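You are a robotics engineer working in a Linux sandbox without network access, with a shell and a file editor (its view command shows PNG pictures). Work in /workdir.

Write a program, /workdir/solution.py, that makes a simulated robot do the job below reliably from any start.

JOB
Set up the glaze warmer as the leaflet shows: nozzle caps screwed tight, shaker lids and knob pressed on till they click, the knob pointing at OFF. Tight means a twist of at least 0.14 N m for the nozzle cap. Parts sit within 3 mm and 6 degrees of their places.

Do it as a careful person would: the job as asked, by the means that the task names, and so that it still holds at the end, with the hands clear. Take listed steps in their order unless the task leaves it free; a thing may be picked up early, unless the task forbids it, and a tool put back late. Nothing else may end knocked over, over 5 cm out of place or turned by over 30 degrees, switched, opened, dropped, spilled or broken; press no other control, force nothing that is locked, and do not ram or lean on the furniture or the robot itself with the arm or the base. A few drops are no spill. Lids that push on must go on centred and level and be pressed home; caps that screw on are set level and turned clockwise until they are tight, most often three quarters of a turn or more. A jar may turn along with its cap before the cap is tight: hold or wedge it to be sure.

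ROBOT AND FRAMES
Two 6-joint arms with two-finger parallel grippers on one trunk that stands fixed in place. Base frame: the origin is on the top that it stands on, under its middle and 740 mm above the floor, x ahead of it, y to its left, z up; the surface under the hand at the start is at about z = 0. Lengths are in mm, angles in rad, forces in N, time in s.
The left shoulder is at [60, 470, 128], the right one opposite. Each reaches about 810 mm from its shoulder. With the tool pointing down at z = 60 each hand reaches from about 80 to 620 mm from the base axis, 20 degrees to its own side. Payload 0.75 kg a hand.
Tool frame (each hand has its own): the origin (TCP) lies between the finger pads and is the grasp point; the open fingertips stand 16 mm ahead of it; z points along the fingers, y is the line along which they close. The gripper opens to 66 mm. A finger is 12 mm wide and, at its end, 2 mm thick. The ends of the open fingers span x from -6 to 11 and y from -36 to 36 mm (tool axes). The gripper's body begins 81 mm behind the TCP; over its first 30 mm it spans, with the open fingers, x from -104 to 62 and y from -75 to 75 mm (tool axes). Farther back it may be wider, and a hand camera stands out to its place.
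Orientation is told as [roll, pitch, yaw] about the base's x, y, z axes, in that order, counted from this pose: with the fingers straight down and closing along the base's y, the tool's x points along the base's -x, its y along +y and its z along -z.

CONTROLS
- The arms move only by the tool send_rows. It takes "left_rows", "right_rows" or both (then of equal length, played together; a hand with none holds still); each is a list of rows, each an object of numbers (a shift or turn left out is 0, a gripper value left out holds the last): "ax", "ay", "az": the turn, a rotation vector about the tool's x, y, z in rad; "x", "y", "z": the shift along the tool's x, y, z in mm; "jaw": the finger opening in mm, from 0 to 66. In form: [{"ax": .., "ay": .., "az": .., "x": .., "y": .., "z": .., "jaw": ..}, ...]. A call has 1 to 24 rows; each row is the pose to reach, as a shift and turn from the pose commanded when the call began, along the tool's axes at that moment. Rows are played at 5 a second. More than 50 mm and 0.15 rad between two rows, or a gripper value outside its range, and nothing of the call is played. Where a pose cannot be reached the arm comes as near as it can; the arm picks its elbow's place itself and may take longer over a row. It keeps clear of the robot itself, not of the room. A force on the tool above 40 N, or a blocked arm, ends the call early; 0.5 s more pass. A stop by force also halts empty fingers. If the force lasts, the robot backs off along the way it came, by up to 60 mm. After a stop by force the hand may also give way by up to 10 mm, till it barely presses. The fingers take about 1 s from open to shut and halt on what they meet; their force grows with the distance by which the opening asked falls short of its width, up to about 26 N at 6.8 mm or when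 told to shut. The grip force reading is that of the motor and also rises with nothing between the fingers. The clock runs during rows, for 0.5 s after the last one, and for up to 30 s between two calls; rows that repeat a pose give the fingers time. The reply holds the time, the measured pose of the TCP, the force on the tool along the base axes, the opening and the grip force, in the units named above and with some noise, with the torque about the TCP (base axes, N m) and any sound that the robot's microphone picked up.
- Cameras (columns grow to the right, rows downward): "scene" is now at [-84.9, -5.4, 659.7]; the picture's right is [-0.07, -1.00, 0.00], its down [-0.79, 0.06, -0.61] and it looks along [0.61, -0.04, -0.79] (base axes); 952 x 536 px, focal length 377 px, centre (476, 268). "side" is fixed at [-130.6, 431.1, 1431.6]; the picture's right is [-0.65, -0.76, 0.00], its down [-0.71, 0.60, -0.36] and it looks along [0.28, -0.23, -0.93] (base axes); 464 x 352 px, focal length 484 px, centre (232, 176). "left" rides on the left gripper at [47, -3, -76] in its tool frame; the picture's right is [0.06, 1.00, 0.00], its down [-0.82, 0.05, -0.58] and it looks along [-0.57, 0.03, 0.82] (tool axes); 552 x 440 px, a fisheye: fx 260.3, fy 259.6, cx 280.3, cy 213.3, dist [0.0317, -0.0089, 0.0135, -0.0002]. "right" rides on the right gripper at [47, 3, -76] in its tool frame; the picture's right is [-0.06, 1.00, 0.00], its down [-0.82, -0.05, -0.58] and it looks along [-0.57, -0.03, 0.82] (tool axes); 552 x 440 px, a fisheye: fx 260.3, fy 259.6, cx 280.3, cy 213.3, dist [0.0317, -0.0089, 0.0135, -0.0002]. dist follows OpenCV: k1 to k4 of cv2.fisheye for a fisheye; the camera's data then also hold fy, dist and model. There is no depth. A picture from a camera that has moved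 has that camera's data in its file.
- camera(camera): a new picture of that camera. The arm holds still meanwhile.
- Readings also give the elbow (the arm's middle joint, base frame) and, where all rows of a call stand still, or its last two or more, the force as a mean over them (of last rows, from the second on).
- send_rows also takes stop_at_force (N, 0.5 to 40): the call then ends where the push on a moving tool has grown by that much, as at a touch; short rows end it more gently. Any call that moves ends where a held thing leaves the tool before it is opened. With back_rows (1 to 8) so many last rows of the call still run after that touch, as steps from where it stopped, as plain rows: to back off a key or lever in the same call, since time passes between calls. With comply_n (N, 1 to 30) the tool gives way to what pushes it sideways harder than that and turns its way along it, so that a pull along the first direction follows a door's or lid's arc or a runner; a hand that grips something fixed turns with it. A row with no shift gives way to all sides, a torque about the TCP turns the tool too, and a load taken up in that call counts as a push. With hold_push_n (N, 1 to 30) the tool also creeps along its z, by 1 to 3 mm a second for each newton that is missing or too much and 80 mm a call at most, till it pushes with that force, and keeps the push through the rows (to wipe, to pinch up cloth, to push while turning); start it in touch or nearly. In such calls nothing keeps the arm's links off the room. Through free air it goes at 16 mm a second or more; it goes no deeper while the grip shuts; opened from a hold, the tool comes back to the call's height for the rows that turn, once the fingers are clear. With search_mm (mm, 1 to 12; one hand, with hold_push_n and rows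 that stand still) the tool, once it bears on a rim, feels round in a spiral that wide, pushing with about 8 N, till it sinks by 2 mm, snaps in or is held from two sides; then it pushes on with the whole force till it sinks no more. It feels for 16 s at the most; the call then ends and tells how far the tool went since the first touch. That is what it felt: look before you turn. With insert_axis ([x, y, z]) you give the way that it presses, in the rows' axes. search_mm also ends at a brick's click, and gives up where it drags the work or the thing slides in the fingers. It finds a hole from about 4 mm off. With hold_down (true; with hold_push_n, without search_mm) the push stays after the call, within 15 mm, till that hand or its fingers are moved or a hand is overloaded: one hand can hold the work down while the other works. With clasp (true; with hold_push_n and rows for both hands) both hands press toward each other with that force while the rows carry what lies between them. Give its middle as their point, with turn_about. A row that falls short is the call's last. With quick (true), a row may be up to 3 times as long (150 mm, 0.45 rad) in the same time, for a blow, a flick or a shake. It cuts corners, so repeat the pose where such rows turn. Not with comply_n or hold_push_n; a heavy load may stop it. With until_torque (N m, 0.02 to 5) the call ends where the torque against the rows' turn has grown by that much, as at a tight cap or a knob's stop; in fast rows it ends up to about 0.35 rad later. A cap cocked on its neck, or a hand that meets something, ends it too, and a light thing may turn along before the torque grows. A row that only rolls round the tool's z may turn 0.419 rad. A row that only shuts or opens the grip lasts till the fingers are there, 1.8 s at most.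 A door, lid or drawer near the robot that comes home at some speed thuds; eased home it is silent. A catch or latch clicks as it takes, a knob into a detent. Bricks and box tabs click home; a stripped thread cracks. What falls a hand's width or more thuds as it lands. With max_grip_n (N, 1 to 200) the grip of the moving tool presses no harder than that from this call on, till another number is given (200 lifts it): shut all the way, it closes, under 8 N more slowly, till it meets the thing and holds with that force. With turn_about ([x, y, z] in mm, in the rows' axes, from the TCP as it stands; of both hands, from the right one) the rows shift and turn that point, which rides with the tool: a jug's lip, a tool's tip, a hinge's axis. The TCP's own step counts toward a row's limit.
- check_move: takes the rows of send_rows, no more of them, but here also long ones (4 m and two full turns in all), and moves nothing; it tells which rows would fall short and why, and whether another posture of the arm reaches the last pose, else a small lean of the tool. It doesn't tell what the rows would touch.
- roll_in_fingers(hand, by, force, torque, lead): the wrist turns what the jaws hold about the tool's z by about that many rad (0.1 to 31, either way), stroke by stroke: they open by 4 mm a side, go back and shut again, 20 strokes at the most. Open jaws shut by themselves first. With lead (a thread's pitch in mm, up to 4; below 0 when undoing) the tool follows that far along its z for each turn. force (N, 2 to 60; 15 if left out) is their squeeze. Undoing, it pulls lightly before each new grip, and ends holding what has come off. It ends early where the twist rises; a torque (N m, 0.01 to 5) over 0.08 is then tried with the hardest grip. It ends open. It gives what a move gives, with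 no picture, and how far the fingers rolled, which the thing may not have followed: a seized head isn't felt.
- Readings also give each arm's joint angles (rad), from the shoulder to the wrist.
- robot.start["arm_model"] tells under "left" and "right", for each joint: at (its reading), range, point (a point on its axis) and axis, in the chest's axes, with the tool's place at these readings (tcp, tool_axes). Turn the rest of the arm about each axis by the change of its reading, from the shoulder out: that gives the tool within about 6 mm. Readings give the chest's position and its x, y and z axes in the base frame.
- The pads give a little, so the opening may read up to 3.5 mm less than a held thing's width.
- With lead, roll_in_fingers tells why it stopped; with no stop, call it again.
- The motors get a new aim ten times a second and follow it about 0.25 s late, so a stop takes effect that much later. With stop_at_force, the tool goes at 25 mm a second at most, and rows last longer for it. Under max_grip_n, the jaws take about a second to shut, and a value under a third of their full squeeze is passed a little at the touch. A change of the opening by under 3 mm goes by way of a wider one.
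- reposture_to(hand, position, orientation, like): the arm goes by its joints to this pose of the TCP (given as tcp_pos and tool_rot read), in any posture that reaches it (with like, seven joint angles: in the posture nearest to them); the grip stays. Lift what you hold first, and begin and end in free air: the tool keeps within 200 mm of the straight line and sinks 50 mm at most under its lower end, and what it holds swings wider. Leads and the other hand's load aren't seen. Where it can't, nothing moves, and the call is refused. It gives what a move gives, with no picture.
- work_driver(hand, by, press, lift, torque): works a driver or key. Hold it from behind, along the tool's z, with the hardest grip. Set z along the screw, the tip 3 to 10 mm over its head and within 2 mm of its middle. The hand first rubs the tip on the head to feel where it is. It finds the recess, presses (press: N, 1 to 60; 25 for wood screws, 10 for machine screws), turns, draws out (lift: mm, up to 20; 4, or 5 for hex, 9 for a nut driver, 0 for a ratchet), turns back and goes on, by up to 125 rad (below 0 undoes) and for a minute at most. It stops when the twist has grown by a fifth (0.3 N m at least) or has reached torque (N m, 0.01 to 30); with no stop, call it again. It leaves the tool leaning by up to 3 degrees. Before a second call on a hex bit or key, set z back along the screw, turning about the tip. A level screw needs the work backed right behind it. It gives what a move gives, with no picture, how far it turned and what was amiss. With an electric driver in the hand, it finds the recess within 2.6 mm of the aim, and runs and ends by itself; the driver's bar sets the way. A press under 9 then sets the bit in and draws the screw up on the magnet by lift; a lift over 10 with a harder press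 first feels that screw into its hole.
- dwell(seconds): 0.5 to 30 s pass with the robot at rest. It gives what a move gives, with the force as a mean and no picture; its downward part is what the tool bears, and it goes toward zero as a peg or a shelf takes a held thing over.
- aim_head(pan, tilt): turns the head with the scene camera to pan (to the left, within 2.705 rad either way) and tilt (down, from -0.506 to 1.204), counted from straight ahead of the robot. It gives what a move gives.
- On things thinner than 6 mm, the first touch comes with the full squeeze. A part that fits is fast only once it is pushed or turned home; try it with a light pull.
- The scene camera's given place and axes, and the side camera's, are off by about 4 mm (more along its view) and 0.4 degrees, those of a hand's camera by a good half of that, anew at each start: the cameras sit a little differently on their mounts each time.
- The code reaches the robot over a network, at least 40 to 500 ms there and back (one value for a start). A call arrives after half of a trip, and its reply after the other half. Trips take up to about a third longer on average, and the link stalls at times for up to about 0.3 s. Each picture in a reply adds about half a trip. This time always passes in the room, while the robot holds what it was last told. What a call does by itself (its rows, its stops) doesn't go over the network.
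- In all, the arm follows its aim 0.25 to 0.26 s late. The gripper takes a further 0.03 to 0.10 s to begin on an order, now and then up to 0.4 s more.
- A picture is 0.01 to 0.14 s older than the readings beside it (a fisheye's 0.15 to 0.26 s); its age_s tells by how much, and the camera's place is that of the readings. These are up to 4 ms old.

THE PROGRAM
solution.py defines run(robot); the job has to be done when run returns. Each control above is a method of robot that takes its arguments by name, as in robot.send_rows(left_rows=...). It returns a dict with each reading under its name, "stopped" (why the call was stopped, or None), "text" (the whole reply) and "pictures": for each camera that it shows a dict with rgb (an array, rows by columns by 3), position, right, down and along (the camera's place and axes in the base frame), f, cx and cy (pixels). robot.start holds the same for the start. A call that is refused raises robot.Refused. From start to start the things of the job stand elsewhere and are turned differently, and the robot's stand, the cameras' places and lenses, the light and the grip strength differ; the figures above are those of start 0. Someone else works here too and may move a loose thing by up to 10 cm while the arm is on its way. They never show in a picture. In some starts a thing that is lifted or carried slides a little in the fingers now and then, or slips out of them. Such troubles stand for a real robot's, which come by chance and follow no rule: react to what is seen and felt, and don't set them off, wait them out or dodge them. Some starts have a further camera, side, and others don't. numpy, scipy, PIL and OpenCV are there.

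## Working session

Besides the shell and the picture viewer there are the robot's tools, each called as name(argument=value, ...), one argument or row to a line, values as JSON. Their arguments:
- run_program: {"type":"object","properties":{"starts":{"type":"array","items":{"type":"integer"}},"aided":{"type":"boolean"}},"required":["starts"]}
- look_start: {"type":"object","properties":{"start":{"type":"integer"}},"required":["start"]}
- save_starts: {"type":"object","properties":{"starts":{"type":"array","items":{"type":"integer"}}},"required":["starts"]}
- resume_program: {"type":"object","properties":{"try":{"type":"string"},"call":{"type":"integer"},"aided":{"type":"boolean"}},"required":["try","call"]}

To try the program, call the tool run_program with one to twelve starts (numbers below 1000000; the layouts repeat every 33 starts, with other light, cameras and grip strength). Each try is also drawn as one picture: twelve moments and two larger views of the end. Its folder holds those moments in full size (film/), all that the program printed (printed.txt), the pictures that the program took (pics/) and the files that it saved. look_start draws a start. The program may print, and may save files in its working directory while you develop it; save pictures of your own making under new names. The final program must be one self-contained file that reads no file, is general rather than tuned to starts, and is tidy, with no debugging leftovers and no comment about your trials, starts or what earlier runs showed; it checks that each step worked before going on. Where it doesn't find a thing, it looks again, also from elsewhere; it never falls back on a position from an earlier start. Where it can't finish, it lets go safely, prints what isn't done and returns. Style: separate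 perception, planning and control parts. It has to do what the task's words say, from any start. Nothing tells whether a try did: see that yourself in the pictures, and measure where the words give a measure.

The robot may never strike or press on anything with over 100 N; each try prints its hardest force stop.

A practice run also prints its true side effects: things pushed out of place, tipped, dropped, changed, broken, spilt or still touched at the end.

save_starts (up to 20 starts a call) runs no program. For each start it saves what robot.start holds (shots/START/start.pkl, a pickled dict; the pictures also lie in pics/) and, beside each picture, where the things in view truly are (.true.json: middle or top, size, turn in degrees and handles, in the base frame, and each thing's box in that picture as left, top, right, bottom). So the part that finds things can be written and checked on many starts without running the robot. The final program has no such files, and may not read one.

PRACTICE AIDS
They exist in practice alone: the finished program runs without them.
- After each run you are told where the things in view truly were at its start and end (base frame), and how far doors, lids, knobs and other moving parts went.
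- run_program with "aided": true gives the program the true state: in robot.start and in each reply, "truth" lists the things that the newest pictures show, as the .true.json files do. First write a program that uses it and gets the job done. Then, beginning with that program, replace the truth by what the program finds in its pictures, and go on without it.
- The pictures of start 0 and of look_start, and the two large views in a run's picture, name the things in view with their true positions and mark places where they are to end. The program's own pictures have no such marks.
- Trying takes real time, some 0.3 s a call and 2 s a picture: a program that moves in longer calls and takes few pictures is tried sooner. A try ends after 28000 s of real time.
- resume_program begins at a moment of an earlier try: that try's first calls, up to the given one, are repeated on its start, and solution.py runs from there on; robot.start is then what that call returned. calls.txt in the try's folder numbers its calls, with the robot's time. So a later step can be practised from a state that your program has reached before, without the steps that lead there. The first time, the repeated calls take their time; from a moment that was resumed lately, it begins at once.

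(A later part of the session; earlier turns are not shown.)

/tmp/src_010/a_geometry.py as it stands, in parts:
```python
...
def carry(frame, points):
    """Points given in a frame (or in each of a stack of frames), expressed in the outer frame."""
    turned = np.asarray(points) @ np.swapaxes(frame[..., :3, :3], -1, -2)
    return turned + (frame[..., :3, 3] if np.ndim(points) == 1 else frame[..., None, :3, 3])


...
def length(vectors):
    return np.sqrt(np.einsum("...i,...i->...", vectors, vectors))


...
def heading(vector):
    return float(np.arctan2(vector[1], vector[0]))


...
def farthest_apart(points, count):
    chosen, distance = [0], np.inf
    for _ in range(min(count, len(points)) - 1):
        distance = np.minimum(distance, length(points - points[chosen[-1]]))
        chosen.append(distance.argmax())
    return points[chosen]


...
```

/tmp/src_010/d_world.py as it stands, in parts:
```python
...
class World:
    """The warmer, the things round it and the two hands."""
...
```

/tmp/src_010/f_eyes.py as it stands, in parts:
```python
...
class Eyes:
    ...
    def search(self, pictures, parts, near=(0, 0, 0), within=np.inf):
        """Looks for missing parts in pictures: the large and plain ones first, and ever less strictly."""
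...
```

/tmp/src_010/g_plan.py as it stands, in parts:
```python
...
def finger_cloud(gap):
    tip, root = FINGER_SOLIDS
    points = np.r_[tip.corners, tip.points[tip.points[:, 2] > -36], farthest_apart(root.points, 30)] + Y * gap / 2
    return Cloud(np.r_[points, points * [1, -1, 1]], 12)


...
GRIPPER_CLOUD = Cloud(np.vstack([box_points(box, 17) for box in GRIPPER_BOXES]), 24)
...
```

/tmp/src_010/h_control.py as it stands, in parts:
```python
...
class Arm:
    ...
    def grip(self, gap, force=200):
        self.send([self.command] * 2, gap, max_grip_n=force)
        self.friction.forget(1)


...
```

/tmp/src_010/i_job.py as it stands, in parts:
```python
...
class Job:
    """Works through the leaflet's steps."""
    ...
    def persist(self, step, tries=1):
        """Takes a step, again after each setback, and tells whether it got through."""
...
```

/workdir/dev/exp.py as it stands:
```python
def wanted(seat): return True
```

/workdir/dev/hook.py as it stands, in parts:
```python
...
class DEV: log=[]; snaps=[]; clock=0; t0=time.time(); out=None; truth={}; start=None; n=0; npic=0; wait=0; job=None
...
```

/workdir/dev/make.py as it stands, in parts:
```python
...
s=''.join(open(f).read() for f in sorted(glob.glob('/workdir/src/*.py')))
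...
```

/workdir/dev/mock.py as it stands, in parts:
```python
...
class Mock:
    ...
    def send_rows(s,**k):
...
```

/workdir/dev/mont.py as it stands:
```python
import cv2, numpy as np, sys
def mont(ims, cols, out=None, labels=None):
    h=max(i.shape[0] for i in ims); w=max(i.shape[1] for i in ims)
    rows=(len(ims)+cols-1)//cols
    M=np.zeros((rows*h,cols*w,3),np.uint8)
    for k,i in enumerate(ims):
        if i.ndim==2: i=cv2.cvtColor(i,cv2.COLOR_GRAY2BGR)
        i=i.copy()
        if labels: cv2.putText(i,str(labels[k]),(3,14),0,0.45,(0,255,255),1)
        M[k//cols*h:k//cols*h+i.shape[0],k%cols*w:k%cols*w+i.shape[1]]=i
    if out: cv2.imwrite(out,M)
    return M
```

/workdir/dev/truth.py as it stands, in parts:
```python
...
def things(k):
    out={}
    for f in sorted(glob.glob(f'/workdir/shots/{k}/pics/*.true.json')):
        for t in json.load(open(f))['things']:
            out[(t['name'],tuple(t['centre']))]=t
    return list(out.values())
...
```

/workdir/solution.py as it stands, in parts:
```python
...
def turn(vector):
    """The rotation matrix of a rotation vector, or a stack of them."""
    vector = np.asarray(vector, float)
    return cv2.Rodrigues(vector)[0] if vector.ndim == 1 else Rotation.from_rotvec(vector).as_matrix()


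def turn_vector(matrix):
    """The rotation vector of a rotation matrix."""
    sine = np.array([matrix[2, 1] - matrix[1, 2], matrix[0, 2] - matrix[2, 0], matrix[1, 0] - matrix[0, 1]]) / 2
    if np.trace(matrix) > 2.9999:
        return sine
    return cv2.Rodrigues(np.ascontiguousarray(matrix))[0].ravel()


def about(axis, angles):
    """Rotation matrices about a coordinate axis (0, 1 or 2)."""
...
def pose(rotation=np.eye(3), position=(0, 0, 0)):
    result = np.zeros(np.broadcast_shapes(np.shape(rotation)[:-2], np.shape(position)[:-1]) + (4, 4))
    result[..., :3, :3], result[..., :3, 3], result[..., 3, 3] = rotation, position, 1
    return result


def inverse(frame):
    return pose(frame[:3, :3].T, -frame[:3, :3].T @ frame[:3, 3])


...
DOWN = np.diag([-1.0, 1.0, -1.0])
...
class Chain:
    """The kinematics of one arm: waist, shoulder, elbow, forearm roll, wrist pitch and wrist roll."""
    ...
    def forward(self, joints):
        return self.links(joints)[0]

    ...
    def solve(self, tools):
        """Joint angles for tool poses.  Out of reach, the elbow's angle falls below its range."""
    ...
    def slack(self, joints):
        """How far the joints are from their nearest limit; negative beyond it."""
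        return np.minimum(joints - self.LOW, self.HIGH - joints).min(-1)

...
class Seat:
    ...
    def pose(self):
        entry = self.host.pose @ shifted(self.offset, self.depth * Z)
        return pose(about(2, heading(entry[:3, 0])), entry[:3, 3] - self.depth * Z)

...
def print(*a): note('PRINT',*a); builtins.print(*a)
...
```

```bash
cd /workdir && tail -32 runs/009_start0/solution.py | cut -c1-260; cat dev/make.py
```

```text
                         np.arccos(np.clip(rest[..., 2, 2], -1, 1)),
                         self.sense * np.arctan2(rest[..., 2, 1], -rest[..., 2, 0])], axis=-1)

    def slack(self, joints):
        """How far the joints are from their nearest limit; negative beyond it."""
        return np.minimum(joints - self.LOW, self.HIGH - joints).min(-1)

import pickle,time
def run(robot):
    rng=np.random.default_rng(int(robot.start['left_tcp_pos'][0]*10)); out=[]; t0=time.time()
    for i in range(260):
        h=('left','right')[i%2]; s=robot.start; ch=Chain(np.add(s["chest position"], s["arm_model"][h]["point"][1]))
        if i<2:
            q=np.array([0.0,-0.45,1.55,0,1.75,0]); q0=np.delete(s[h+'_joint angles'],2); T0=ch.forward(q0)
            way=np.vstack([np.linspace(a,b,n)[1:] for a,b,n in ((q0,np.r_[q0[0],-.1,1.2,0,1.85,q0[5]],8),(np.r_[q0[0],-.1,1.2,0,1.85,q0[5]],np.r_[0,-.1,1.2,0,1.85,0],13),(np.r_[0,-.1,1.2,0,1.85,0],q,6))])
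            rows=[dict(zip(('x','y','z','ax','ay','az'),np.r_[m[:3,3],turn_vector(m[:3,:3])].tolist())) for m in inverse(T0)@ch.forward(way)]
            robot.send_rows(**{h+'_rows':rows}); continue
        q0=np.array([0.0,-0.45,1.55,0,1.75,0]); T0=ch.forward(q0)
        while True:
            R=turn(np.r_[rng.normal(size=2)*.35,0])@about(2,rng.uniform(-np.pi,np.pi))@DOWN; z=rng.choice([30,60,120,200,280,360])
            if rng.random()<.7: end=np.array([0,0,z]); d=about(2,-ch.sense*rng.uniform(-.1,1.4))[:,0]
            else: end=np.array([rng.uniform(-60,60),-ch.sense*rng.uniform(150,470),z]); d=about(2,ch.sense*rng.uniform(0,1.2))[:,0]
            T=pose(R,end+np.linspace(260,20,17)[:,None]*d); Q=ch.solve(T)
            ok=(ch.slack(Q)>.05)&(np.r_[0,abs(np.diff(Q,axis=0)).max(1)]<.5); n=np.argmin(np.r_[ok,False])
            if n>=9: break
        Q=np.vstack([np.linspace(q0,Q[0],8)[1:-1],Q[:n]])
        M=inverse(T0)@ch.forward(Q)
        rows=[dict(zip(('x','y','z','ax','ay','az'),np.r_[m[:3,3],turn_vector(m[:3,:3])].tolist())) for m in M]
        try: r=robot.check_move(**{h+'_rows':rows}); out.append((h,Q,r['text']))
        except robot.Refused as e: out.append((h,Q,'REFUSED '+str(e)))
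        if time.time()-t0>240: break
    pickle.dump(out,open('body.pkl','wb')); print(len(out),out[0][2][:300])
import glob,re,sys,pickle,json,os
s=''.join(open(f).read() for f in sorted(glob.glob('/workdir/src/*.py')))
if sys.argv[1:]:
    if not os.path.exists('/workdir/dev/starts.txt'): open('/workdir/dev/starts.txt','w').write(repr({tuple(pickle.load(open(f'/workdir/shots/{k}/start.pkl','rb'))['left_tcp_pos']):k for k in range(40)}))
    s=s.replace('#D ','')+'\nSTARTS='+open('/workdir/dev/starts.txt').read()+open('/workdir/dev/hook.py').read()+open('/workdir/dev/exp.py').read()
else: s=re.sub(r'(?m)^ *#D .*\n','',s)
open('/workdir/solution.py','w').write(s); compile(s,'solution.py','exec'); print(len(s.split('\n')),'lines')
```

```bash
cd /workdir && cat src/a_*.py src/b_*.py > solution.py && cat >> solution.py <<'EOF'

import pickle,time
def run(robot):
    rng=np.random.default_rng(int(robot.start['left_tcp_pos'][0]*10)); out=[]; t0=time.time()
    for i in range(300):
        h=('left','right')[i%2]; s=robot.start; ch=Chain(np.add(s["chest position"], s["arm_model"][h]["point"][1]))
        if i<2:
            q=np.array([0.0,-0.45,1.55,0,1.75,0]); q0=np.delete(s[h+'_joint angles'],2); T0=ch.forward(q0)
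            way=np.vstack([np.linspace(a,b,n)[1:] for a,b,n in ((q0,np.r_[q0[0],-.1,1.2,0,1.85,q0[5]],8),(np.r_[q0[0],-.1,1.2,0,1.85,q0[5]],np.r_[0,-.1,1.2,0,1.85,0],13),(np.r_[0,-.1,1.2,0,1.85,0],q,6))])
            rows=[dict(zip(('x','y','z','ax','ay','az'),np.r_[m[:3,3],turn_vector(m[:3,:3])].tolist())) for m in inverse(T0)@ch.forward(way)]
            robot.send_rows(**{h+'_rows':rows}); continue
        q0=np.array([0.0,-0.45,1.55,0,1.75,0]); T0=ch.forward(q0)
        while True:
            R=turn(np.r_[rng.normal(size=2)*.5,0])@about(2,rng.uniform(-np.pi,np.pi))@DOWN; z=rng.choice([20,30,45,70,100,140,200])
            end=ch.shoulder*[1,1,0]+z*Z; d=about(2,ch.sense*rng.uniform(-.5,1.8))[:,0]
            T=pose(R,end+np.linspace(225,65,17)[:,None]*d); Q=ch.solve(T)
            ok=(ch.slack(Q)>.03)&(np.r_[0,abs(np.diff(Q,axis=0)).max(1)]<.5); n=np.argmin(np.r_[ok,False])
            if n>=10 and R[2,2]<-.4: break
        Q=np.vstack([np.linspace(q0,Q[0],8)[1:-1],Q[:n]])
        M=inverse(T0)@ch.forward(Q); jaw=float(rng.choice([10,66]))
        rows=[dict(zip(('x','y','z','ax','ay','az','jaw'),np.r_[m[:3,3],turn_vector(m[:3,:3]),jaw].tolist())) for m in M]
        try: r=robot.check_move(**{h+'_rows':rows}); out.append((h,Q,jaw,r['text']))
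        except robot.Refused as e: out.append((h,Q,jaw,'REFUSED '+str(e)))
        if time.time()-t0>200: break
    pickle.dump(out,open('body.pkl','wb')); print(len(out),out[0][3][:200])
EOF
```

```text
(no output)
```

run_program(
  starts=[0,4,6],
  aided=true,
)

```text
start 0: the program ran to its end; ended at 138 s after 300 calls; force stops 0; side effects: none; picture: runs/011_start0/film.png
truly, at the start (base frame, mm): water insert middle [461.0, 375.0, 55.0], turned -77.0 degrees; well plate middle [320.0, 315.0, 31.0], turned -90.0 degrees; chocolate glaze bottle middle [411.0, 160.0, 71.0], turned 77.0 degrees; strawberry glaze bottle middle [141.0, 230.0, 59.0], turned 71.0 degrees; pandan glaze bottle middle [134.0, 84.0, 59.0], turned -109.0 degrees; red sugar shaker middle [121.0, -190.0, 20.0], turned 90.0 degrees; yellow sugar shaker middle [107.0, -263.0, 20.0], turned 89.0 degrees; blue sugar shaker middle [148.0, -353.0, 30.0], turned -110.0 degrees; dial thermometer middle [464.0, -387.0, 15.0], turned 0.0 degrees; nozzle cap middle [375.0, -175.0, 33.0], turned -90.0 degrees; nozzle cap middle [375.0, -253.0, 33.0], turned -90.0 degrees; nozzle cap middle [384.0, -442.0, 12.0], turned 133.0 degrees; shaker lid middle [297.0, -175.0, 20.0], turned -90.0 degrees; shaker lid middle [310.0, -245.0, 20.0], turned 115.0 degrees; shaker lid middle [258.0, -375.0, 20.0], turned 140.0 degrees; heat knob middle [436.0, -228.0, 23.0], turned 78.0 degrees
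truly, at the end (base frame, mm): water insert middle [461.0, 375.0, 55.0], turned -77.0 degrees; well plate middle [320.0, 315.0, 31.0], turned -90.0 degrees; chocolate glaze bottle middle [411.0, 160.0, 71.0], turned 77.0 degrees; strawberry glaze bottle middle [141.0, 230.0, 59.0], turned 71.0 degrees; pandan glaze bottle middle [134.0, 84.0, 59.0], turned -109.0 degrees; red sugar shaker middle [121.0, -190.0, 20.0], turned 90.0 degrees; yellow sugar shaker middle [107.0, -263.0, 20.0], turned 89.0 degrees; blue sugar shaker middle [148.0, -353.0, 30.0], turned -110.0 degrees; dial thermometer middle [464.0, -387.0, 15.0], turned 0.0 degrees; nozzle cap middle [375.0, -175.0, 33.0], turned -90.0 degrees; nozzle cap middle [375.0, -253.0, 33.0], turned -90.0 degrees; nozzle cap middle [384.0, -442.0, 12.0], turned 133.0 degrees; shaker lid middle [297.0, -175.0, 20.0], turned -90.0 degrees; shaker lid middle [310.0, -245.0, 20.0], turned 115.0 degrees; shaker lid middle [258.0, -375.0, 20.0], turned 140.0 degrees; heat knob middle [436.0, -228.0, 23.0], turned 78.0 degrees
298 left hand would fall short: row 23 (row 23: the arm would meet the robot's body; short by 12.0 mm and 0.0 rad; no clear posture reaches the last pose from here; it does with the tool turned by [0.367,

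start 4: the program ran to its end; ended at 91 s after 300 calls; force stops 0; side effects: none; picture: runs/011_start4/film.png
truly, at the start (base frame, mm): water insert middle [488.0, 407.0, 54.0], turned 167.0 degrees; well plate middle [320.0, 365.0, 31.0], turned -90.0 degrees; chocolate glaze bottle middle [143.0, 198.0, 59.0], turned 163.0 degrees; strawberry glaze bottle middle [196.0, 537.0, 59.0], turned 8.0 degrees; pandan glaze bottle middle [185.0, 363.0, 71.0], turned 25.0 degrees; red sugar shaker middle [125.0, -132.0, 30.0], turned 168.0 degrees; yellow sugar shaker middle [182.0, -198.0, 42.0], turned -62.0 degrees; blue sugar shaker middle [185.0, -281.0, 42.0], turned -120.0 degrees; dial thermometer middle [434.0, -327.0, 22.0], turned 94.0 degrees; nozzle cap middle [351.0, -100.0, 33.0], turned -56.0 degrees; nozzle cap middle [387.0, -230.0, 33.0], turned -91.0 degrees; nozzle cap middle [319.0, -373.0, 21.0], turned -161.0 degrees; shaker lid middle [275.0, -129.0, 20.0], turned 10.0 degrees; shaker lid middle [297.0, -203.0, 20.0], turned -90.0 degrees; shaker lid middle [297.0, -281.0, 20.0], turned -90.0 degrees; heat knob middle [443.0, -150.0, 23.0], turned -90.0 degrees
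truly, at the end (base frame, mm): water insert middle [488.0, 407.0, 54.0], turned 167.0 degrees; well plate middle [320.0, 365.0, 31.0], turned -90.0 degrees; chocolate glaze bottle middle [143.0, 198.0, 59.0], turned 163.0 degrees; strawberry glaze bottle middle [196.0, 537.0, 59.0], turned 8.0 degrees; pandan glaze bottle middle [185.0, 363.0, 71.0], turned 25.0 degrees; red sugar shaker middle [125.0, -132.0, 30.0], turned 168.0 degrees; yellow sugar shaker middle [182.0, -198.0, 42.0], turned -62.0 degrees; blue sugar shaker middle [185.0, -281.0, 42.0], turned -120.0 degrees; dial thermometer middle [434.0, -327.0, 22.0], turned 94.0 degrees; nozzle cap middle [351.0, -100.0, 33.0], turned -56.0 degrees; nozzle cap middle [387.0, -230.0, 33.0], turned -91.0 degrees; nozzle cap middle [319.0, -373.0, 21.0], turned -161.0 degrees; shaker lid middle [275.0, -129.0, 20.0], turned 10.0 degrees; shaker lid middle [297.0, -203.0, 20.0], turned -90.0 degrees; shaker lid middle [297.0, -281.0, 20.0], turned -90.0 degrees; heat knob middle [443.0, -150.0, 23.0], turned -90.0 degrees
298 left hand would fall short: row 14, 15, 16, 17, 18, 19, 20, 21, 22, 23 (row 14: the arm would meet the robot's body; short by 13.0 mm and 0.0 rad; no clear posture reaches the last pose from here)

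start 6: the program ran to its end; ended at 58 s after 300 calls; force stops 0; side effects: none; picture: runs/011_start6/film.png
truly, at the start (base frame, mm): water insert middle [499.0, 451.0, 55.0], turned -96.0 degrees; well plate middle [370.0, 365.0, 31.0], turned -90.0 degrees; chocolate glaze bottle middle [289.0, 392.0, 71.0], turned -56.0 degrees; strawberry glaze bottle middle [135.0, 336.0, 21.0], turned 91.0 degrees; pandan glaze bottle middle [178.0, 161.0, 59.0], turned -139.0 degrees; red sugar shaker middle [242.0, -131.0, 42.0], turned 20.0 degrees; yellow sugar shaker middle [291.0, -210.0, 42.0], turned 86.0 degrees; blue sugar shaker middle [193.0, -265.0, 30.0], turned 54.0 degrees; dial thermometer middle [551.0, -235.0, 16.0], turned -154.0 degrees; nozzle cap middle [425.0, -125.0, 33.0], turned -90.0 degrees; nozzle cap middle [452.0, -204.0, 33.0], turned 167.0 degrees; nozzle cap middle [441.0, -274.0, 33.0], turned -157.0 degrees; shaker lid middle [351.0, -135.0, 20.0], turned 127.0 degrees; shaker lid middle [347.0, -203.0, 20.0], turned -90.0 degrees; shaker lid middle [319.0, -349.0, 17.0], turned -121.0 degrees; heat knob middle [522.0, -167.0, 23.0], turned -173.0 degrees
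truly, at the end (base frame, mm): water insert middle [499.0, 451.0, 55.0], turned -96.0 degrees; well plate middle [370.0, 365.0, 31.0], turned -90.0 degrees; chocolate glaze bottle middle [289.0, 392.0, 71.0], turned -56.0 degrees; strawberry glaze bottle middle [135.0, 336.0, 21.0], turned 91.0 degrees; pandan glaze bottle middle [178.0, 161.0, 59.0], turned -139.0 degrees; red sugar shaker middle [242.0, -131.0, 42.0], turned 20.0 degrees; yellow sugar shaker middle [291.0, -210.0, 42.0], turned 86.0 degrees; blue sugar shaker middle [193.0, -265.0, 30.0], turned 54.0 degrees; dial thermometer middle [551.0, -235.0, 16.0], turned -154.0 degrees; nozzle cap middle [425.0, -125.0, 33.0], turned -90.0 degrees; nozzle cap middle [452.0, -204.0, 33.0], turned 167.0 degrees; nozzle cap middle [441.0, -274.0, 33.0], turned -157.0 degrees; shaker lid middle [351.0, -135.0, 20.0], turned 127.0 degrees; shaker lid middle [347.0, -203.0, 20.0], turned -90.0 degrees; shaker lid middle [319.0, -349.0, 17.0], turned -121.0 degrees; heat knob middle [522.0, -167.0, 23.0], turned -173.0 degrees
298 every row is in reach
```

```bash
cd /workdir && python3 dev/make.py dev && cat > exp/foot.py <<'EOF'
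import sys; sys.path.insert(0,'/workdir/dev')
from lib import *
import re,collections
W=World(pickle.load(open('shots/0/start.pkl','rb'))); H={h.name:h for h in W.hands}
D=sum((pickle.load(open(f,'rb')) for f in glob.glob('runs/011*/body.pkl')),[])
ok=[];bad=[]
for h,Q,jaw,t in D:
    if 'REFUSED' in t: continue
    m=re.search(r'short: row (\d+)',t); k=int(m.group(1))-1 if m else len(Q)
    if k<7: continue
    ok+=[(h,Q[k-1],jaw)]
    if m and 'body' in t: bad.append((h,Q[k],jaw))
def rel(h,q):
    ch=H[h].chain; T=ch.forward(q); p=T[:3,3]-ch.shoulder*[1,1,0]; a=heading(p); B=about(2,a)
    return np.r_[length(p[:2]),p[2],a*ch.sense,T[:3,2]@B,T[:3,1]@B,T[:3,0]@B]
A=np.array([np.r_[rel(h,q),j] for h,q,j in ok]); B=np.array([np.r_[rel(h,q),j] for h,q,j in bad])
if __name__=='__main__':
    print(len(A),len(B))
    for z in (20,30,45,70,100,140,200):
        b=B[abs(B[:,1]-z)<1]; a=A[abs(A[:,1]-z)<1]
        print(z,len(a),len(b),'first bad r',np.percentile(b[:,0],[0,10,50,90,100]) if len(b) else '','last ok',np.percentile(a[:,0],[0,10,50]))
    b=B[B[:,1]<50]; F=np.c_[np.ones(len(b)),b[:,1],b[:,3],abs(b[:,4]),abs(b[:,6]),b[:,9],abs(b[:,9]),b[:,12]/66,abs(np.sin(2*b[:,2])),np.cos(2*b[:,2])]
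    c=np.linalg.lstsq(F,b[:,0],rcond=None)[0]; print('1 z zr |zt| |yr| xr |xr| jaw |sin2a| cos2a',c,(F@c-b[:,0]).std())
    for lo in np.arange(-.5,1.8,.23): s=b[(b[:,2]>lo)&(b[:,2]<lo+.23)]; print('%.2f'%lo,len(s),np.percentile(s[:,0],[0,25,50,75,100]))
EOF
python3 exp/foot.py
```

```text
2752 lines
790 631
20 104 104 first bad r [105. 118. 145. 175. 195.] last ok [115. 128. 155.]
30 76 75 first bad r [115. 125. 145. 175. 205.] last ok [125. 135. 155.]
45 105 105 first bad r [105. 125. 145. 165. 215.] last ok [115. 135. 155.]
70 108 108 first bad r [ 95. 125. 145. 165. 185.] last ok [105. 135. 155.]
100 123 122 first bad r [ 85.  95. 115. 145. 215.] last ok [ 95. 105. 125.]
140 143 99 first bad r [ 65.  65.  75. 115. 155.] last ok [65. 65. 75.]
200 131 18 first bad r [ 65.  65.  75.  88. 115.] last ok [65. 65. 65.]
1 z zr |zt| |yr| xr |xr| jaw |sin2a| cos2a [167.56  -0.13  52.09   3.63   6.58  -0.21 -27.35   0.56   5.04   3.08] 9.636252087996215
-0.50 46 [105. 135. 155. 165. 215.]
-0.27 25 [115. 135. 145. 155. 185.]
-0.04 23 [115. 125. 145. 165. 195.]
0.19 27 [115. 135. 145. 155. 195.]
0.42 35 [115. 135. 145. 165. 185.]
0.65 25 [125. 145. 145. 175. 195.]
0.88 29 [105. 135. 145. 165. 205.]
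1.11 31 [105. 130. 145. 155. 195.]
1.34 27 [105. 125. 135. 160. 165.]
1.57 16 [105. 135. 145. 155. 185.]
```

```bash
cd /workdir && cat > exp/foot2.py <<'EOF'
import sys; sys.path.insert(0,'/workdir/exp')
from foot import *
def TT(L):
    T=np.array([H[h].chain.forward(q) for h,q,j in L]); T[:,:2,3]-=np.array([H[h].chain.shoulder[:2] for h,q,j in L]); return T
Ta,Tb=TT(ok),TT(bad)
def dist(p,T,mode):
    # base: sphere; hand: boxes in tool frame
    c=np.array([p[0],0,p[1]]); l=carry(inverse(T),c[None])[:,0] if False else np.einsum('nji,nj->ni',T[:,:3,:3],c-T[:,:3,3])
    if mode=='cloud':
        P=np.r_[finger_cloud(66).points.reshape(-1,3),GRIPPER_CLOUD.points.reshape(-1,3)]; return cdist(l,P).min(1)-p[2]
    S=p[2:].reshape(-1,4); l[:,1]=abs(l[:,1])
    return (cdist(l,S[:,:3])-S[:,3]).min(1)
for mode,p0 in (('cloud',[0,40,110]),('s',[0,40, 0,33,0,110, 0,40,-40,120, 0,50,-100,130, 0,0,0,110]),('s',[0,40, 0,33,0,110, 0,50,-90,130]),('s',[0,40, 0,33,0,110, 0,40,-40,120, 0,50,-100,130, 50,0,-80,120,-80,0,-110,120])):
    f=lambda p: np.r_[np.logaddexp(0,-dist(p,Ta,mode)/1.5),np.logaddexp(0,dist(p,Tb,mode)/1.5),(p-p0)*.01]
    r=least_squares(f,np.array(p0,float),loss='cauchy'); p=r.x; a,b=dist(p,Ta,mode),dist(p,Tb,mode)
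    print(mode,p.round(1),'ok',np.percentile(a,[0,1,5,50]),'bad',np.percentile(b,[50,90,95,98,100]))
o=np.argsort(-b)[:14]
for i in o: print(b[i].round(),bad[i][0],bad[i][1],B[i,:3],B[i,3:12])
EOF
OMP_NUM_THREADS=1 python3 exp/foot2.py
```

```text
cloud [  8.1  24.1 109.8] ok [-24.49 -17.43 -10.01   6.83] bad [-2.84  9.74 16.93 43.57 66.63]
s [  6.8  34.1   1.   35.8 -10.7 124.1  -1.1  32.3 -64.5 148.7   0.   50.6 -97.6 143.    1.8   0.5   2.4 118. ] ok [-20.17 -12.36  -7.59   6.14] bad [-3.09  9.42 16.77 40.34 59.15]
s [  6.8  33.8   1.4  34.1 -14.  128.1  -0.8  27.5 -96.  163.6] ok [-20.14 -13.92  -7.33   6.46] bad [-3.24  8.9  14.49 41.03 58.96]
s [   7.3   32.5    1.5   32.8   -5.6  122.4    0.4   37.4  -43.3  137.9   -1.1   55.3  -96.7  139.5   52.6    1.5  -83.6  122.1  -79.5    3.2 -108.5  122. ] ok [-21.23 -13.03  -7.41   6.41] bad [-3.2   8.24 13.75 40.28 60.06]
60.0 left [-1.01 -1.13  2.48  0.44  2.08 -2.08] [ 75.   200.     0.75] [ 0.42 -0.24 -0.88  0.46  0.89 -0.02 -0.78  0.4  -0.48]
60.0 left [-0.45 -0.6   2.48  0.38  2.13  0.95] [ 65.   200.     0.87] [ 0.12 -0.8  -0.59 -0.83 -0.41  0.38  0.55 -0.44  0.71]
57.0 right [ 0.07 -1.19  2.45  0.37  2.02 -2.04] [ 65.   200.2    1.69] [ 0.33  0.14 -0.93 -0.52  0.85 -0.06 -0.79 -0.5  -0.36]
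53.0 right [-0.33 -0.79  2.47  0.48  2.03  0.52] [ 85. 200.   1.] [ 0.27  0.62 -0.74  0.96 -0.24  0.15  0.09  0.75  0.66]
52.0 right [-1.43 -1.05  2.6   0.7   2.1  -2.62] [115.  200.    0.4] [ 0.66  0.33 -0.67 -0.69  0.62 -0.38 -0.29 -0.71 -0.64]
52.0 right [ 2.37 -0.73  2.44 -0.4   2.05  2.55] [ 75.   200.2    1.18] [ 0.12 -0.66 -0.75  0.99  0.15  0.02 -0.1   0.74 -0.67]
50.0 right [ 0.36 -0.94  2.42  0.33  1.99  0.51] [ 65.   200.2    1.52] [ 0.14  0.43 -0.89  0.99 -0.05  0.14 -0.02  0.9   0.43]
48.0 right [ 2.8  -1.01  2.44 -0.35  2.    2.53] [ 65.   200.2    1.48] [ 0.23 -0.36 -0.9   0.95  0.28  0.13 -0.2   0.89 -0.41]
47.0 right [ 2.38 -1.13  2.5  -0.5   2.06 -0.4 ] [ 85.   200.     0.65] [ 0.46 -0.24 -0.85 -0.84 -0.42 -0.34  0.27 -0.88  0.4 ]
47.0 left [ 2.21 -1.17  2.46 -0.43  2.   -0.57] [ 75.   200.2    0.64] [ 0.37  0.18 -0.91  0.86 -0.43  0.27  0.34  0.89  0.32]
45.0 left [-1.43 -0.81  2.46  0.43  2.05 -2.81] [ 75.   200.    -0.09] [ 0.24 -0.6  -0.77  0.97  0.09  0.23  0.07  0.8  -0.6 ]
44.0 left [ 0.8  -0.88  2.44 -0.36  2.04  2.88] [ 65.   200.    -0.49] [ 0.18  0.51 -0.84 -0.97 -0.04 -0.23  0.16 -0.86 -0.49]
41.0 right [-0.12 -1.24  2.7   0.32  1.29  2.55] [125.   140.     0.39] [ 0.48  0.08 -0.87  0.07 -1.   -0.05  0.87  0.04  0.48]
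40.0 left [ 1.97 -0.83  2.47 -0.43  2.05  0.17] [ 75.  200.    0.6] [ 0.26  0.58 -0.77  0.82  0.28  0.49 -0.5   0.76  0.4 ]
```

```bash
cd /workdir && cat > exp/foot3.py <<'EOF'
import sys; sys.path.insert(0,'/workdir/exp')
from foot import *
def TT(L):
    T=np.array([H[h].chain.forward(q) for h,q,j in L]); T[:,:2,3]-=np.array([H[h].chain.shoulder[:2] for h,q,j in L]); return T
Ta,Tb=TT(ok),TT(bad); Ta,Tb=Ta[Ta[:,2,3]<110],Tb[Tb[:,2,3]<110]
P=np.r_[farthest_apart(finger_cloud(66).points.reshape(-1,3),100),farthest_apart(GRIPPER_CLOUD.points.reshape(-1,3),150)]
def sd(p,lo,hi): d=np.maximum(lo-p,p-hi); return length(np.maximum(d,0))+np.minimum(d.max(-1),0)
def base(p,X_): return sd(X_,np.array([-200,-p[1],-100]),np.array([p[0],p[1],p[2]]))
def dist(p,T,mode):
    if mode=='cloud': return base(p,carry(T,P)).min(1)-p[3]
    if mode=='fing': return base(p,carry(T,P[:100])).min(1)-p[3]
    S=p[3:].reshape(-1,4); S=np.r_[S,S*[1,-1,1,1]]
    return (base(p,carry(T,S[:,:3]))-S[:,3]).min(1)
for mode,p0 in (('cloud',[60,60,40,40]),('fing',[60,60,40,40]),('s',[60,60,40, 0,33,0,40, 0,40,-80,60]),('s',[80,80,60, 0,33,0,20, 0,40,-40,30, 0,50,-100,40])):
    f=lambda p: np.r_[np.logaddexp(0,-dist(p,Ta,mode)/1.5),np.logaddexp(0,dist(p,Tb,mode)/1.5),(p-p0)*.01]
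    r=least_squares(f,np.array(p0,float),loss='cauchy'); p=r.x; a,b=dist(p,Ta,mode),dist(p,Tb,mode)
    print(mode,p.round(1),'ok',np.percentile(a,[0,1,5,50]),'bad',np.percentile(b,[50,90,95,98,100]))
Bz=B[B[:,1]<110]; Az=A[A[:,1]<110]
for lo in np.arange(-.5,1.8,.23): s=(Bz[:,2]>lo)&(Bz[:,2]<lo+.23); t=(Az[:,2]>lo)&(Az[:,2]<lo+.23); print('%.2f'%lo,np.percentile(b[s],[50,90,100]),np.percentile(a[t],[0,10,50]))
for z in (20,30,45,70,100): print(z,np.percentile(b[abs(Bz[:,1]-z)<1],[50,90,100]),np.percentile(a[abs(Az[:,1]-z)<1],[0,10,50]))
EOF
OMP_NUM_THREADS=1 python3 exp/foot3.py; python3 - <<'EOF'
import json,glob,numpy as np
for k in range(33):
    T={}
    for f in glob.glob(f'/workdir/shots/{k}/pics/*scene*.true.json'):
        d=json.load(open(f)); d=d if isinstance(d,list) else d.get('truth',d)
        for t in d:
            c=t.get('centre')
            if c is None: continue
            r=np.hypot(c[0]-60,abs(c[1])-470)
            if r<185: print(k,t['name'],c,'r %.0f az %.0f'%(r,np.degrees(np.arctan2(470-abs(c[1]),c[0]-60))),'tilt',t['tilt'],'yaw',t['yaw'])
EOF
```

```text
cloud [45.2 34.9 49.1 63.7] ok [-23.65 -17.89 -10.58   4.37] bad [-4.08  6.08  9.33 13.85 17.38]
fing [30.9 23.  57.8 78. ] ok [-30.23 -25.5  -16.64   4.38] bad [-4.94  4.83  8.74 15.72 60.  ]
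s [ 28.1  20.5  47.6   2.4  37.7  -6.7  95.   -2.   33.1 -73.3 122.8] ok [-19.06 -14.09  -7.91   4.56] bad [-4.23  4.01  8.29 12.64 49.38]
s [ 29.7  22.5  48.4   2.5  37.6  -6.4  92.7  -1.9  34.9 -63.5 115.7  20.4  60.4 -98.1  92.9] ok [-19.08 -13.93  -7.56   4.63] bad [-4.2   4.18  8.33 13.78 53.9 ]
-0.50 [-2.51  5.79 19.07] [-12.13   0.16   6.02]
-0.27 [-2.06  2.91  8.17] [-5.1   0.59  6.99]
-0.04 [-4.23  0.56  8.3 ] [-13.99  -2.63   5.03]
0.19 [-8.68  0.12 11.93] [-18.61  -8.69   0.24]
0.42 [-3.84  2.27 15.66] [-8.56 -5.13  4.29]
0.65 [-5.48  1.08 23.67] [-14.49  -6.9    2.78]
0.88 [-6.62  5.14 53.9 ] [-19.08  -6.93   1.82]
1.11 [-5.51  2.65 15.03] [-12.94  -5.48   1.76]
1.34 [-2.29  7.25 22.46] [-9.32 -1.71  6.21]
1.57 [ 1.58  8.93 14.98] [-7.57 -1.29 10.31]
20 [-7.61  2.78 23.67] [-10.15  -4.95   1.95]
30 [-4.52  3.24 12.03] [-9.32 -2.26  4.7 ]
45 [-4.53  1.87  9.15] [-6.4  -1.91  4.89]
70 [-1.81  6.33 22.46] [-11.96   0.06   6.94]
100 [-4.44  5.59 53.9 ] [-19.08  -9.75   2.2 ]Traceback (most recent call last):
  File "<stdin>", line 7, in <module>
AttributeError: 'str' object has no attribute 'get'
```

```bash
cd /workdir && cat > exp/foot4.py <<'EOF'
import sys; sys.path.insert(0,'/workdir/exp')
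from foot import *
def TT(L):
    T=np.array([H[h].chain.forward(q) for h,q,j in L]); T[:,:2,3]-=np.array([H[h].chain.shoulder[:2] for h,q,j in L]); return T
Ta,Tb=TT(ok),TT(bad); Ta,Tb=Ta[Ta[:,2,3]<150],Tb[Tb[:,2,3]<110]
def dist(p,T,nb):
    C=p[:4*nb].reshape(-1,4); S=p[4*nb:].reshape(-1,4); S=np.r_[S,S*[1,-1,1,1]]
    return (length(carry(T,S[:,:3])[:,:,None]-C[:,:3])-S[:,3,None]-C[:,3]).min((1,2))
rng=np.random.default_rng(0)
for nb in (2,3,4,6):
  best=None
  for it in range(5):
    p0=np.r_[(np.array([0,0,40,80])+rng.normal(size=(nb,4))*[25,35,20,5]).ravel(),0,37,-7,30,0,33,-70,55,0,50,-98,40]
    f=lambda p: np.r_[np.logaddexp(0,-dist(p,Ta,nb)/1.5),np.logaddexp(0,dist(p,Tb,nb)/1.5),(p-p0)*.003]
    r=least_squares(f,np.array(p0,float),loss='cauchy',max_nfev=60)
    if best is None or r.cost<best.cost: best=r
  p=best.x; a,b=dist(p,Ta,nb),dist(p,Tb,nb)
  print(nb,best.cost.round(),p.round().reshape(-1,4).tolist(),'\n ok',np.percentile(a,[0,1,5,50]),'bad',np.percentile(b,[50,90,95,98,100]))
EOF
OMP_NUM_THREADS=1 python3 exp/foot4.py; cat dev/truth.py | head -20
```

```text
2 328.0 [[14.0, 1.0, 29.0, 85.0], [-27.0, 1.0, 26.0, 94.0], [1.0, 36.0, -8.0, 35.0], [-2.0, 27.0, -83.0, 72.0], [-0.0, 51.0, -98.0, 41.0]] 
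 ok [-18.3  -12.11  -7.48   5.67] bad [-3.29  5.08  7.39 10.37 48.58]
3 320.0 [[-14.0, 26.0, 47.0, 74.0], [16.0, 0.0, 28.0, 92.0], [-13.0, -18.0, 40.0, 81.0], [2.0, 35.0, -6.0, 25.0], [-2.0, 28.0, -74.0, 60.0], [-1.0, 51.0, -99.0, 41.0]] 
 ok [-18.07 -12.41  -7.98   5.55] bad [-3.84  4.91  7.22 10.85 51.34]
4 247.0 [[-92.0, -132.0, -70.0, 69.0], [63.0, 34.0, 58.0, 41.0], [45.0, -26.0, 53.0, 59.0], [-16.0, 1.0, 27.0, 108.0], [-0.0, 41.0, -25.0, 10.0], [2.0, 34.0, -9.0, 23.0], [-0.0, 35.0, -75.0, 47.0]] 
 ok [-16.22 -10.36  -5.16   5.67] bad [-3.84  4.38  7.95 10.88 53.27]
6 229.0 [[-17.0, -33.0, 42.0, 83.0], [49.0, -29.0, 55.0, 61.0], [-73.0, 4.0, 19.0, 75.0], [-15.0, 36.0, 54.0, 76.0], [53.0, 30.0, 54.0, 59.0], [-7.0, 11.0, 15.0, 84.0], [2.0, 34.0, -5.0, 13.0], [0.0, 36.0, -66.0, 36.0], [-2.0, 44.0, -100.0, 34.0]] 
 ok [-16.55 -11.09  -5.05   5.61] bad [-3.94  2.75  6.32 11.33 57.49]
import json,glob
def things(k):
    out={}
    for f in sorted(glob.glob(f'/workdir/shots/{k}/pics/*.true.json')):
        for t in json.load(open(f))['things']:
            out[(t['name'],tuple(t['centre']))]=t
    return list(out.values())
if __name__=='__main__':
    import collections
    by=collections.defaultdict(list)
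    for k in range(40):
        for t in things(k): by[t['name']].append((k,t))
    for n,l in by.items():
        print(n, {tuple(t['size']) for k,t in l}, {a for k,t in l for a in t}-{'name','centre','size','yaw','tilt','foot_top_z','box'})
        print('  '+' '.join(f"{k}:{t['centre'][0]:.0f},{t['centre'][1]:.0f},{t['centre'][2]:.0f}"+(f"/y{t['yaw']:.0f}" if n in('water insert','well plate','heat knob') else '')+(f"/T{t['tilt']}" if t['tilt']>1 else '') for k,t in l if k<35 and (n not in('nozzle cap','shaker lid') or t['tilt']>1)))
```

```bash
cd /workdir && python3 - <<'EOF'
import sys; sys.path.insert(0,'dev')
from truth import things
import numpy as np
for k in range(33):
    for t in things(k):
        c=t['centre']; r=np.hypot(c[0]-60,abs(c[1])-470)
        if r<175:
            az=np.degrees(np.arctan2(c[1]-470*np.sign(c[1]),c[0]-60))
            print(k,t['name'],c,'r %.0f az %.0f'%(r,az),'tilt',t['tilt'],'yaw',t['yaw'])
EOF
grep -E "knob" runs/010_start2/notes.txt | cut -c1-200 | head -12
```

```text
0 blue sugar shaker [148.0, -353.0, 30.0] r 146 az 53 tilt 0 yaw -110.0
1 strawberry glaze bottle [194.0, 425.0, 63.0] r 141 az -19 tilt 16 yaw -99.0
1 blue sugar shaker [190.0, -375.0, 30.0] r 161 az 36 tilt 0 yaw -132.0
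2 strawberry glaze bottle [176.0, 350.0, 59.0] r 167 az -46 tilt 0 yaw 149.0
2 dial thermometer [186.0, -354.0, 10.0] r 171 az 43 tilt 77 yaw 148.0
3 chocolate glaze bottle [152.0, 343.0, 21.0] r 157 az -54 tilt 90 yaw 117.0
4 strawberry glaze bottle [196.0, 537.0, 59.0] r 152 az 26 tilt 0 yaw 8.0
4 pandan glaze bottle [185.0, 363.0, 71.0] r 165 az -41 tilt 0 yaw 25.0
5 blue sugar shaker [208.0, -394.0, 20.0] r 166 az 27 tilt 90 yaw -13.0
6 strawberry glaze bottle [135.0, 336.0, 21.0] r 154 az -61 tilt 90 yaw 91.0
7 blue sugar shaker [102.0, -317.0, 20.0] r 159 az 75 tilt 90 yaw -90.0
8 pandan glaze bottle [136.0, 324.0, 59.0] r 165 az -63 tilt 0 yaw -160.0
9 yellow sugar shaker [156.0, -332.0, 20.0] r 168 az 55 tilt 90 yaw 86.0
9 blue sugar shaker [199.0, -431.0, 30.0] r 144 az 16 tilt 0 yaw 155.0
10 yellow sugar shaker [68.0, -333.0, 30.0] r 137 az 87 tilt 0 yaw -24.0
10 blue sugar shaker [141.0, -356.0, 42.0] r 140 az 55 tilt 0 yaw -138.0
10 shaker lid [225.0, -472.0, 8.0] r 165 az -1 tilt 0 yaw -157.0
11 chocolate glaze bottle [196.0, 369.0, 71.0] r 169 az -37 tilt 0 yaw -67.0
11 yellow sugar shaker [116.0, -349.0, 20.0] r 133 az 65 tilt 90 yaw 95.0
11 dial thermometer [209.0, -480.0, 10.0] r 149 az -4 tilt 77 yaw 82.0
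12 chocolate glaze bottle [191.0, 523.0, 71.0] r 141 az 22 tilt 0 yaw -4.0
12 strawberry glaze bottle [142.0, 357.0, 71.0] r 140 az -54 tilt 0 yaw -130.0
13 blue sugar shaker [125.0, -330.0, 20.0] r 154 az 65 tilt 90 yaw 93.0
14 yellow sugar shaker [129.0, -335.0, 30.0] r 152 az 63 tilt 0 yaw -165.0
14 dial thermometer [185.0, -486.0, 10.0] r 126 az -7 tilt 77 yaw 24.0
15 strawberry glaze bottle [151.0, 353.0, 71.0] r 148 az -52 tilt 0 yaw -28.0
15 blue sugar shaker [190.0, -425.0, 42.0] r 138 az 19 tilt 0 yaw -129.0
16 strawberry glaze bottle [143.0, 347.0, 21.0] r 148 az -56 tilt 90 yaw -98.0
17 chocolate glaze bottle [127.0, 353.0, 59.0] r 135 az -60 tilt 0 yaw 114.0
17 blue sugar shaker [198.0, -373.0, 42.0] r 169 az 35 tilt 0 yaw -122.0
18 chocolate glaze bottle [124.0, 315.0, 21.0] r 168 az -68 tilt 90 yaw -12.0
18 strawberry glaze bottle [221.0, 508.0, 21.0] r 165 az 13 tilt 90 yaw 4.0
19 blue sugar shaker [185.0, -417.0, 30.0] r 136 az 23 tilt 0 yaw 118.0
26 strawberry glaze bottle [202.0, 476.0, 59.0] r 142 az 2 tilt 0 yaw -65.0
26 blue sugar shaker [114.0, -317.0, 20.0] r 162 az 71 tilt 90 yaw -93.0
26 dial thermometer [212.0, -396.0, 15.0] r 169 az 26 tilt 88 yaw -69.0
27 strawberry glaze bottle [73.0, 329.0, 21.0] r 142 az -85 tilt 90 yaw -169.0
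29 strawberry glaze bottle [149.0, 343.0, 21.0] r 155 az -55 tilt 90 yaw 46.0
29 dial thermometer [217.0, -410.0, 10.0] r 168 az 21 tilt 78 yaw 72.0
30 pandan glaze bottle [201.0, 492.0, 59.0] r 143 az 9 tilt 0 yaw 155.0
32 blue sugar shaker [187.0, -359.0, 30.0] r 169 az 41 tilt 0 yaw -114.0
25 43 found heat knob True [503.1 -73.6  22.6] 0
250 459 found heat knob True [503.6 -74.4  22.5] 0
902 1644 PRINT there is no way to bring the heat knob
902 1644 PRINT there is no way to bring the heat knob
902 1644 PRINT there is no way to bring the heat knob
902 1644 PRINT there is no way to bring the heat knob
902 1644 PRINT there is no way to bring the heat knob
902 1644 PRINT there is no way to bring the heat knob
902 1644 PRINT there is no way to bring the heat knob
902 1644 PRINT there is no way to bring the heat knob
902 1644 PRINT there is no way to bring the heat knob
903 1678 PRINT Not done: heat knob
```

```bash
cd /workdir && cat > dev/exp.py <<'EOF'
def wanted(seat): return False
_run=Job.run
def jrun(s):
    for w in s.workers.values(): s.persist(w.unfold,2)
    s.persist(s.survey,2); W=s.world
    pickle.dump((W.warmer.pose,W.leaflet.pose,[p.pose for p in W.parts]),open('world.pkl','wb'))
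    rng=np.random.default_rng(DEV.start); out=[]; robot=s.drives.robot.r
    C=np.array([[-17.0,-33,42,83],[49,-29,55,61],[-15,36,54,76],[53,30,54,59],[-7,11,15,84]]); S=np.array([[2,34,-5,13.],[0,36,-66,36],[-2,44,-100,34]]); S=np.r_[S,S*[1,-1,1,1]]
    for (hand,w),jaw in zip(s.workers.items(),rng.permutation([66,rng.choice([10,40,54])])):
        w.arm.grip(float(jaw)); ch=hand.chain; q0=w.arm.command; T0=ch.forward(q0)
        for i in range(170):
            while True:
                R=turn(np.r_[rng.normal(size=2)*.5,0])@about(2,rng.uniform(-np.pi,np.pi))@DOWN; z=rng.choice([15,20,25,30,38,45,55,70,85,100,120])
                end=ch.shoulder*[1,1,0]; d=about(2,ch.sense*rng.uniform(-.5,1.8))[:,0]; rs=np.arange(230,60,-2.)
                g=(length(carry(pose(R,z*Z+rs[:,None]*d),S[:,:3])[:,:,None]-C[:,:3])-S[:,3,None]-C[:,3]).min((1,2)); r0=rs[np.argmax(g<0)]
                T=pose(R,end+z*Z+(r0+np.r_[45,30,np.linspace(21,-21,15)])[:,None]*d); Q=ch.solve(T)
                ok=(ch.slack(Q)>.03)&(np.r_[0,abs(np.diff(Q,axis=0)).max(1)]<.5); n=np.argmin(np.r_[ok,False])
                if n>=14 and R[2,2]<-.4 and g.min()<0: break
            Q=np.vstack([np.linspace(q0,Q[0],8)[1:-1],Q[:n]])
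            rows=[dict(zip(('x','y','z','ax','ay','az'),np.r_[m[:3,3],turn_vector(m[:3,:3])].tolist())) for m in inverse(T0)@ch.forward(Q)]
            try: out.append((hand.name,Q,hand.gap,robot.check_move(**{hand.name+'_rows':rows})['text']))
            except robot.Refused as e: pass
    pickle.dump(out,open('body.pkl','wb'))
Job.run=jrun
EOF
python3 dev/make.py dev; echo "def wanted(seat): return True" > dev/exp.py
```

```text
2775 lines
```

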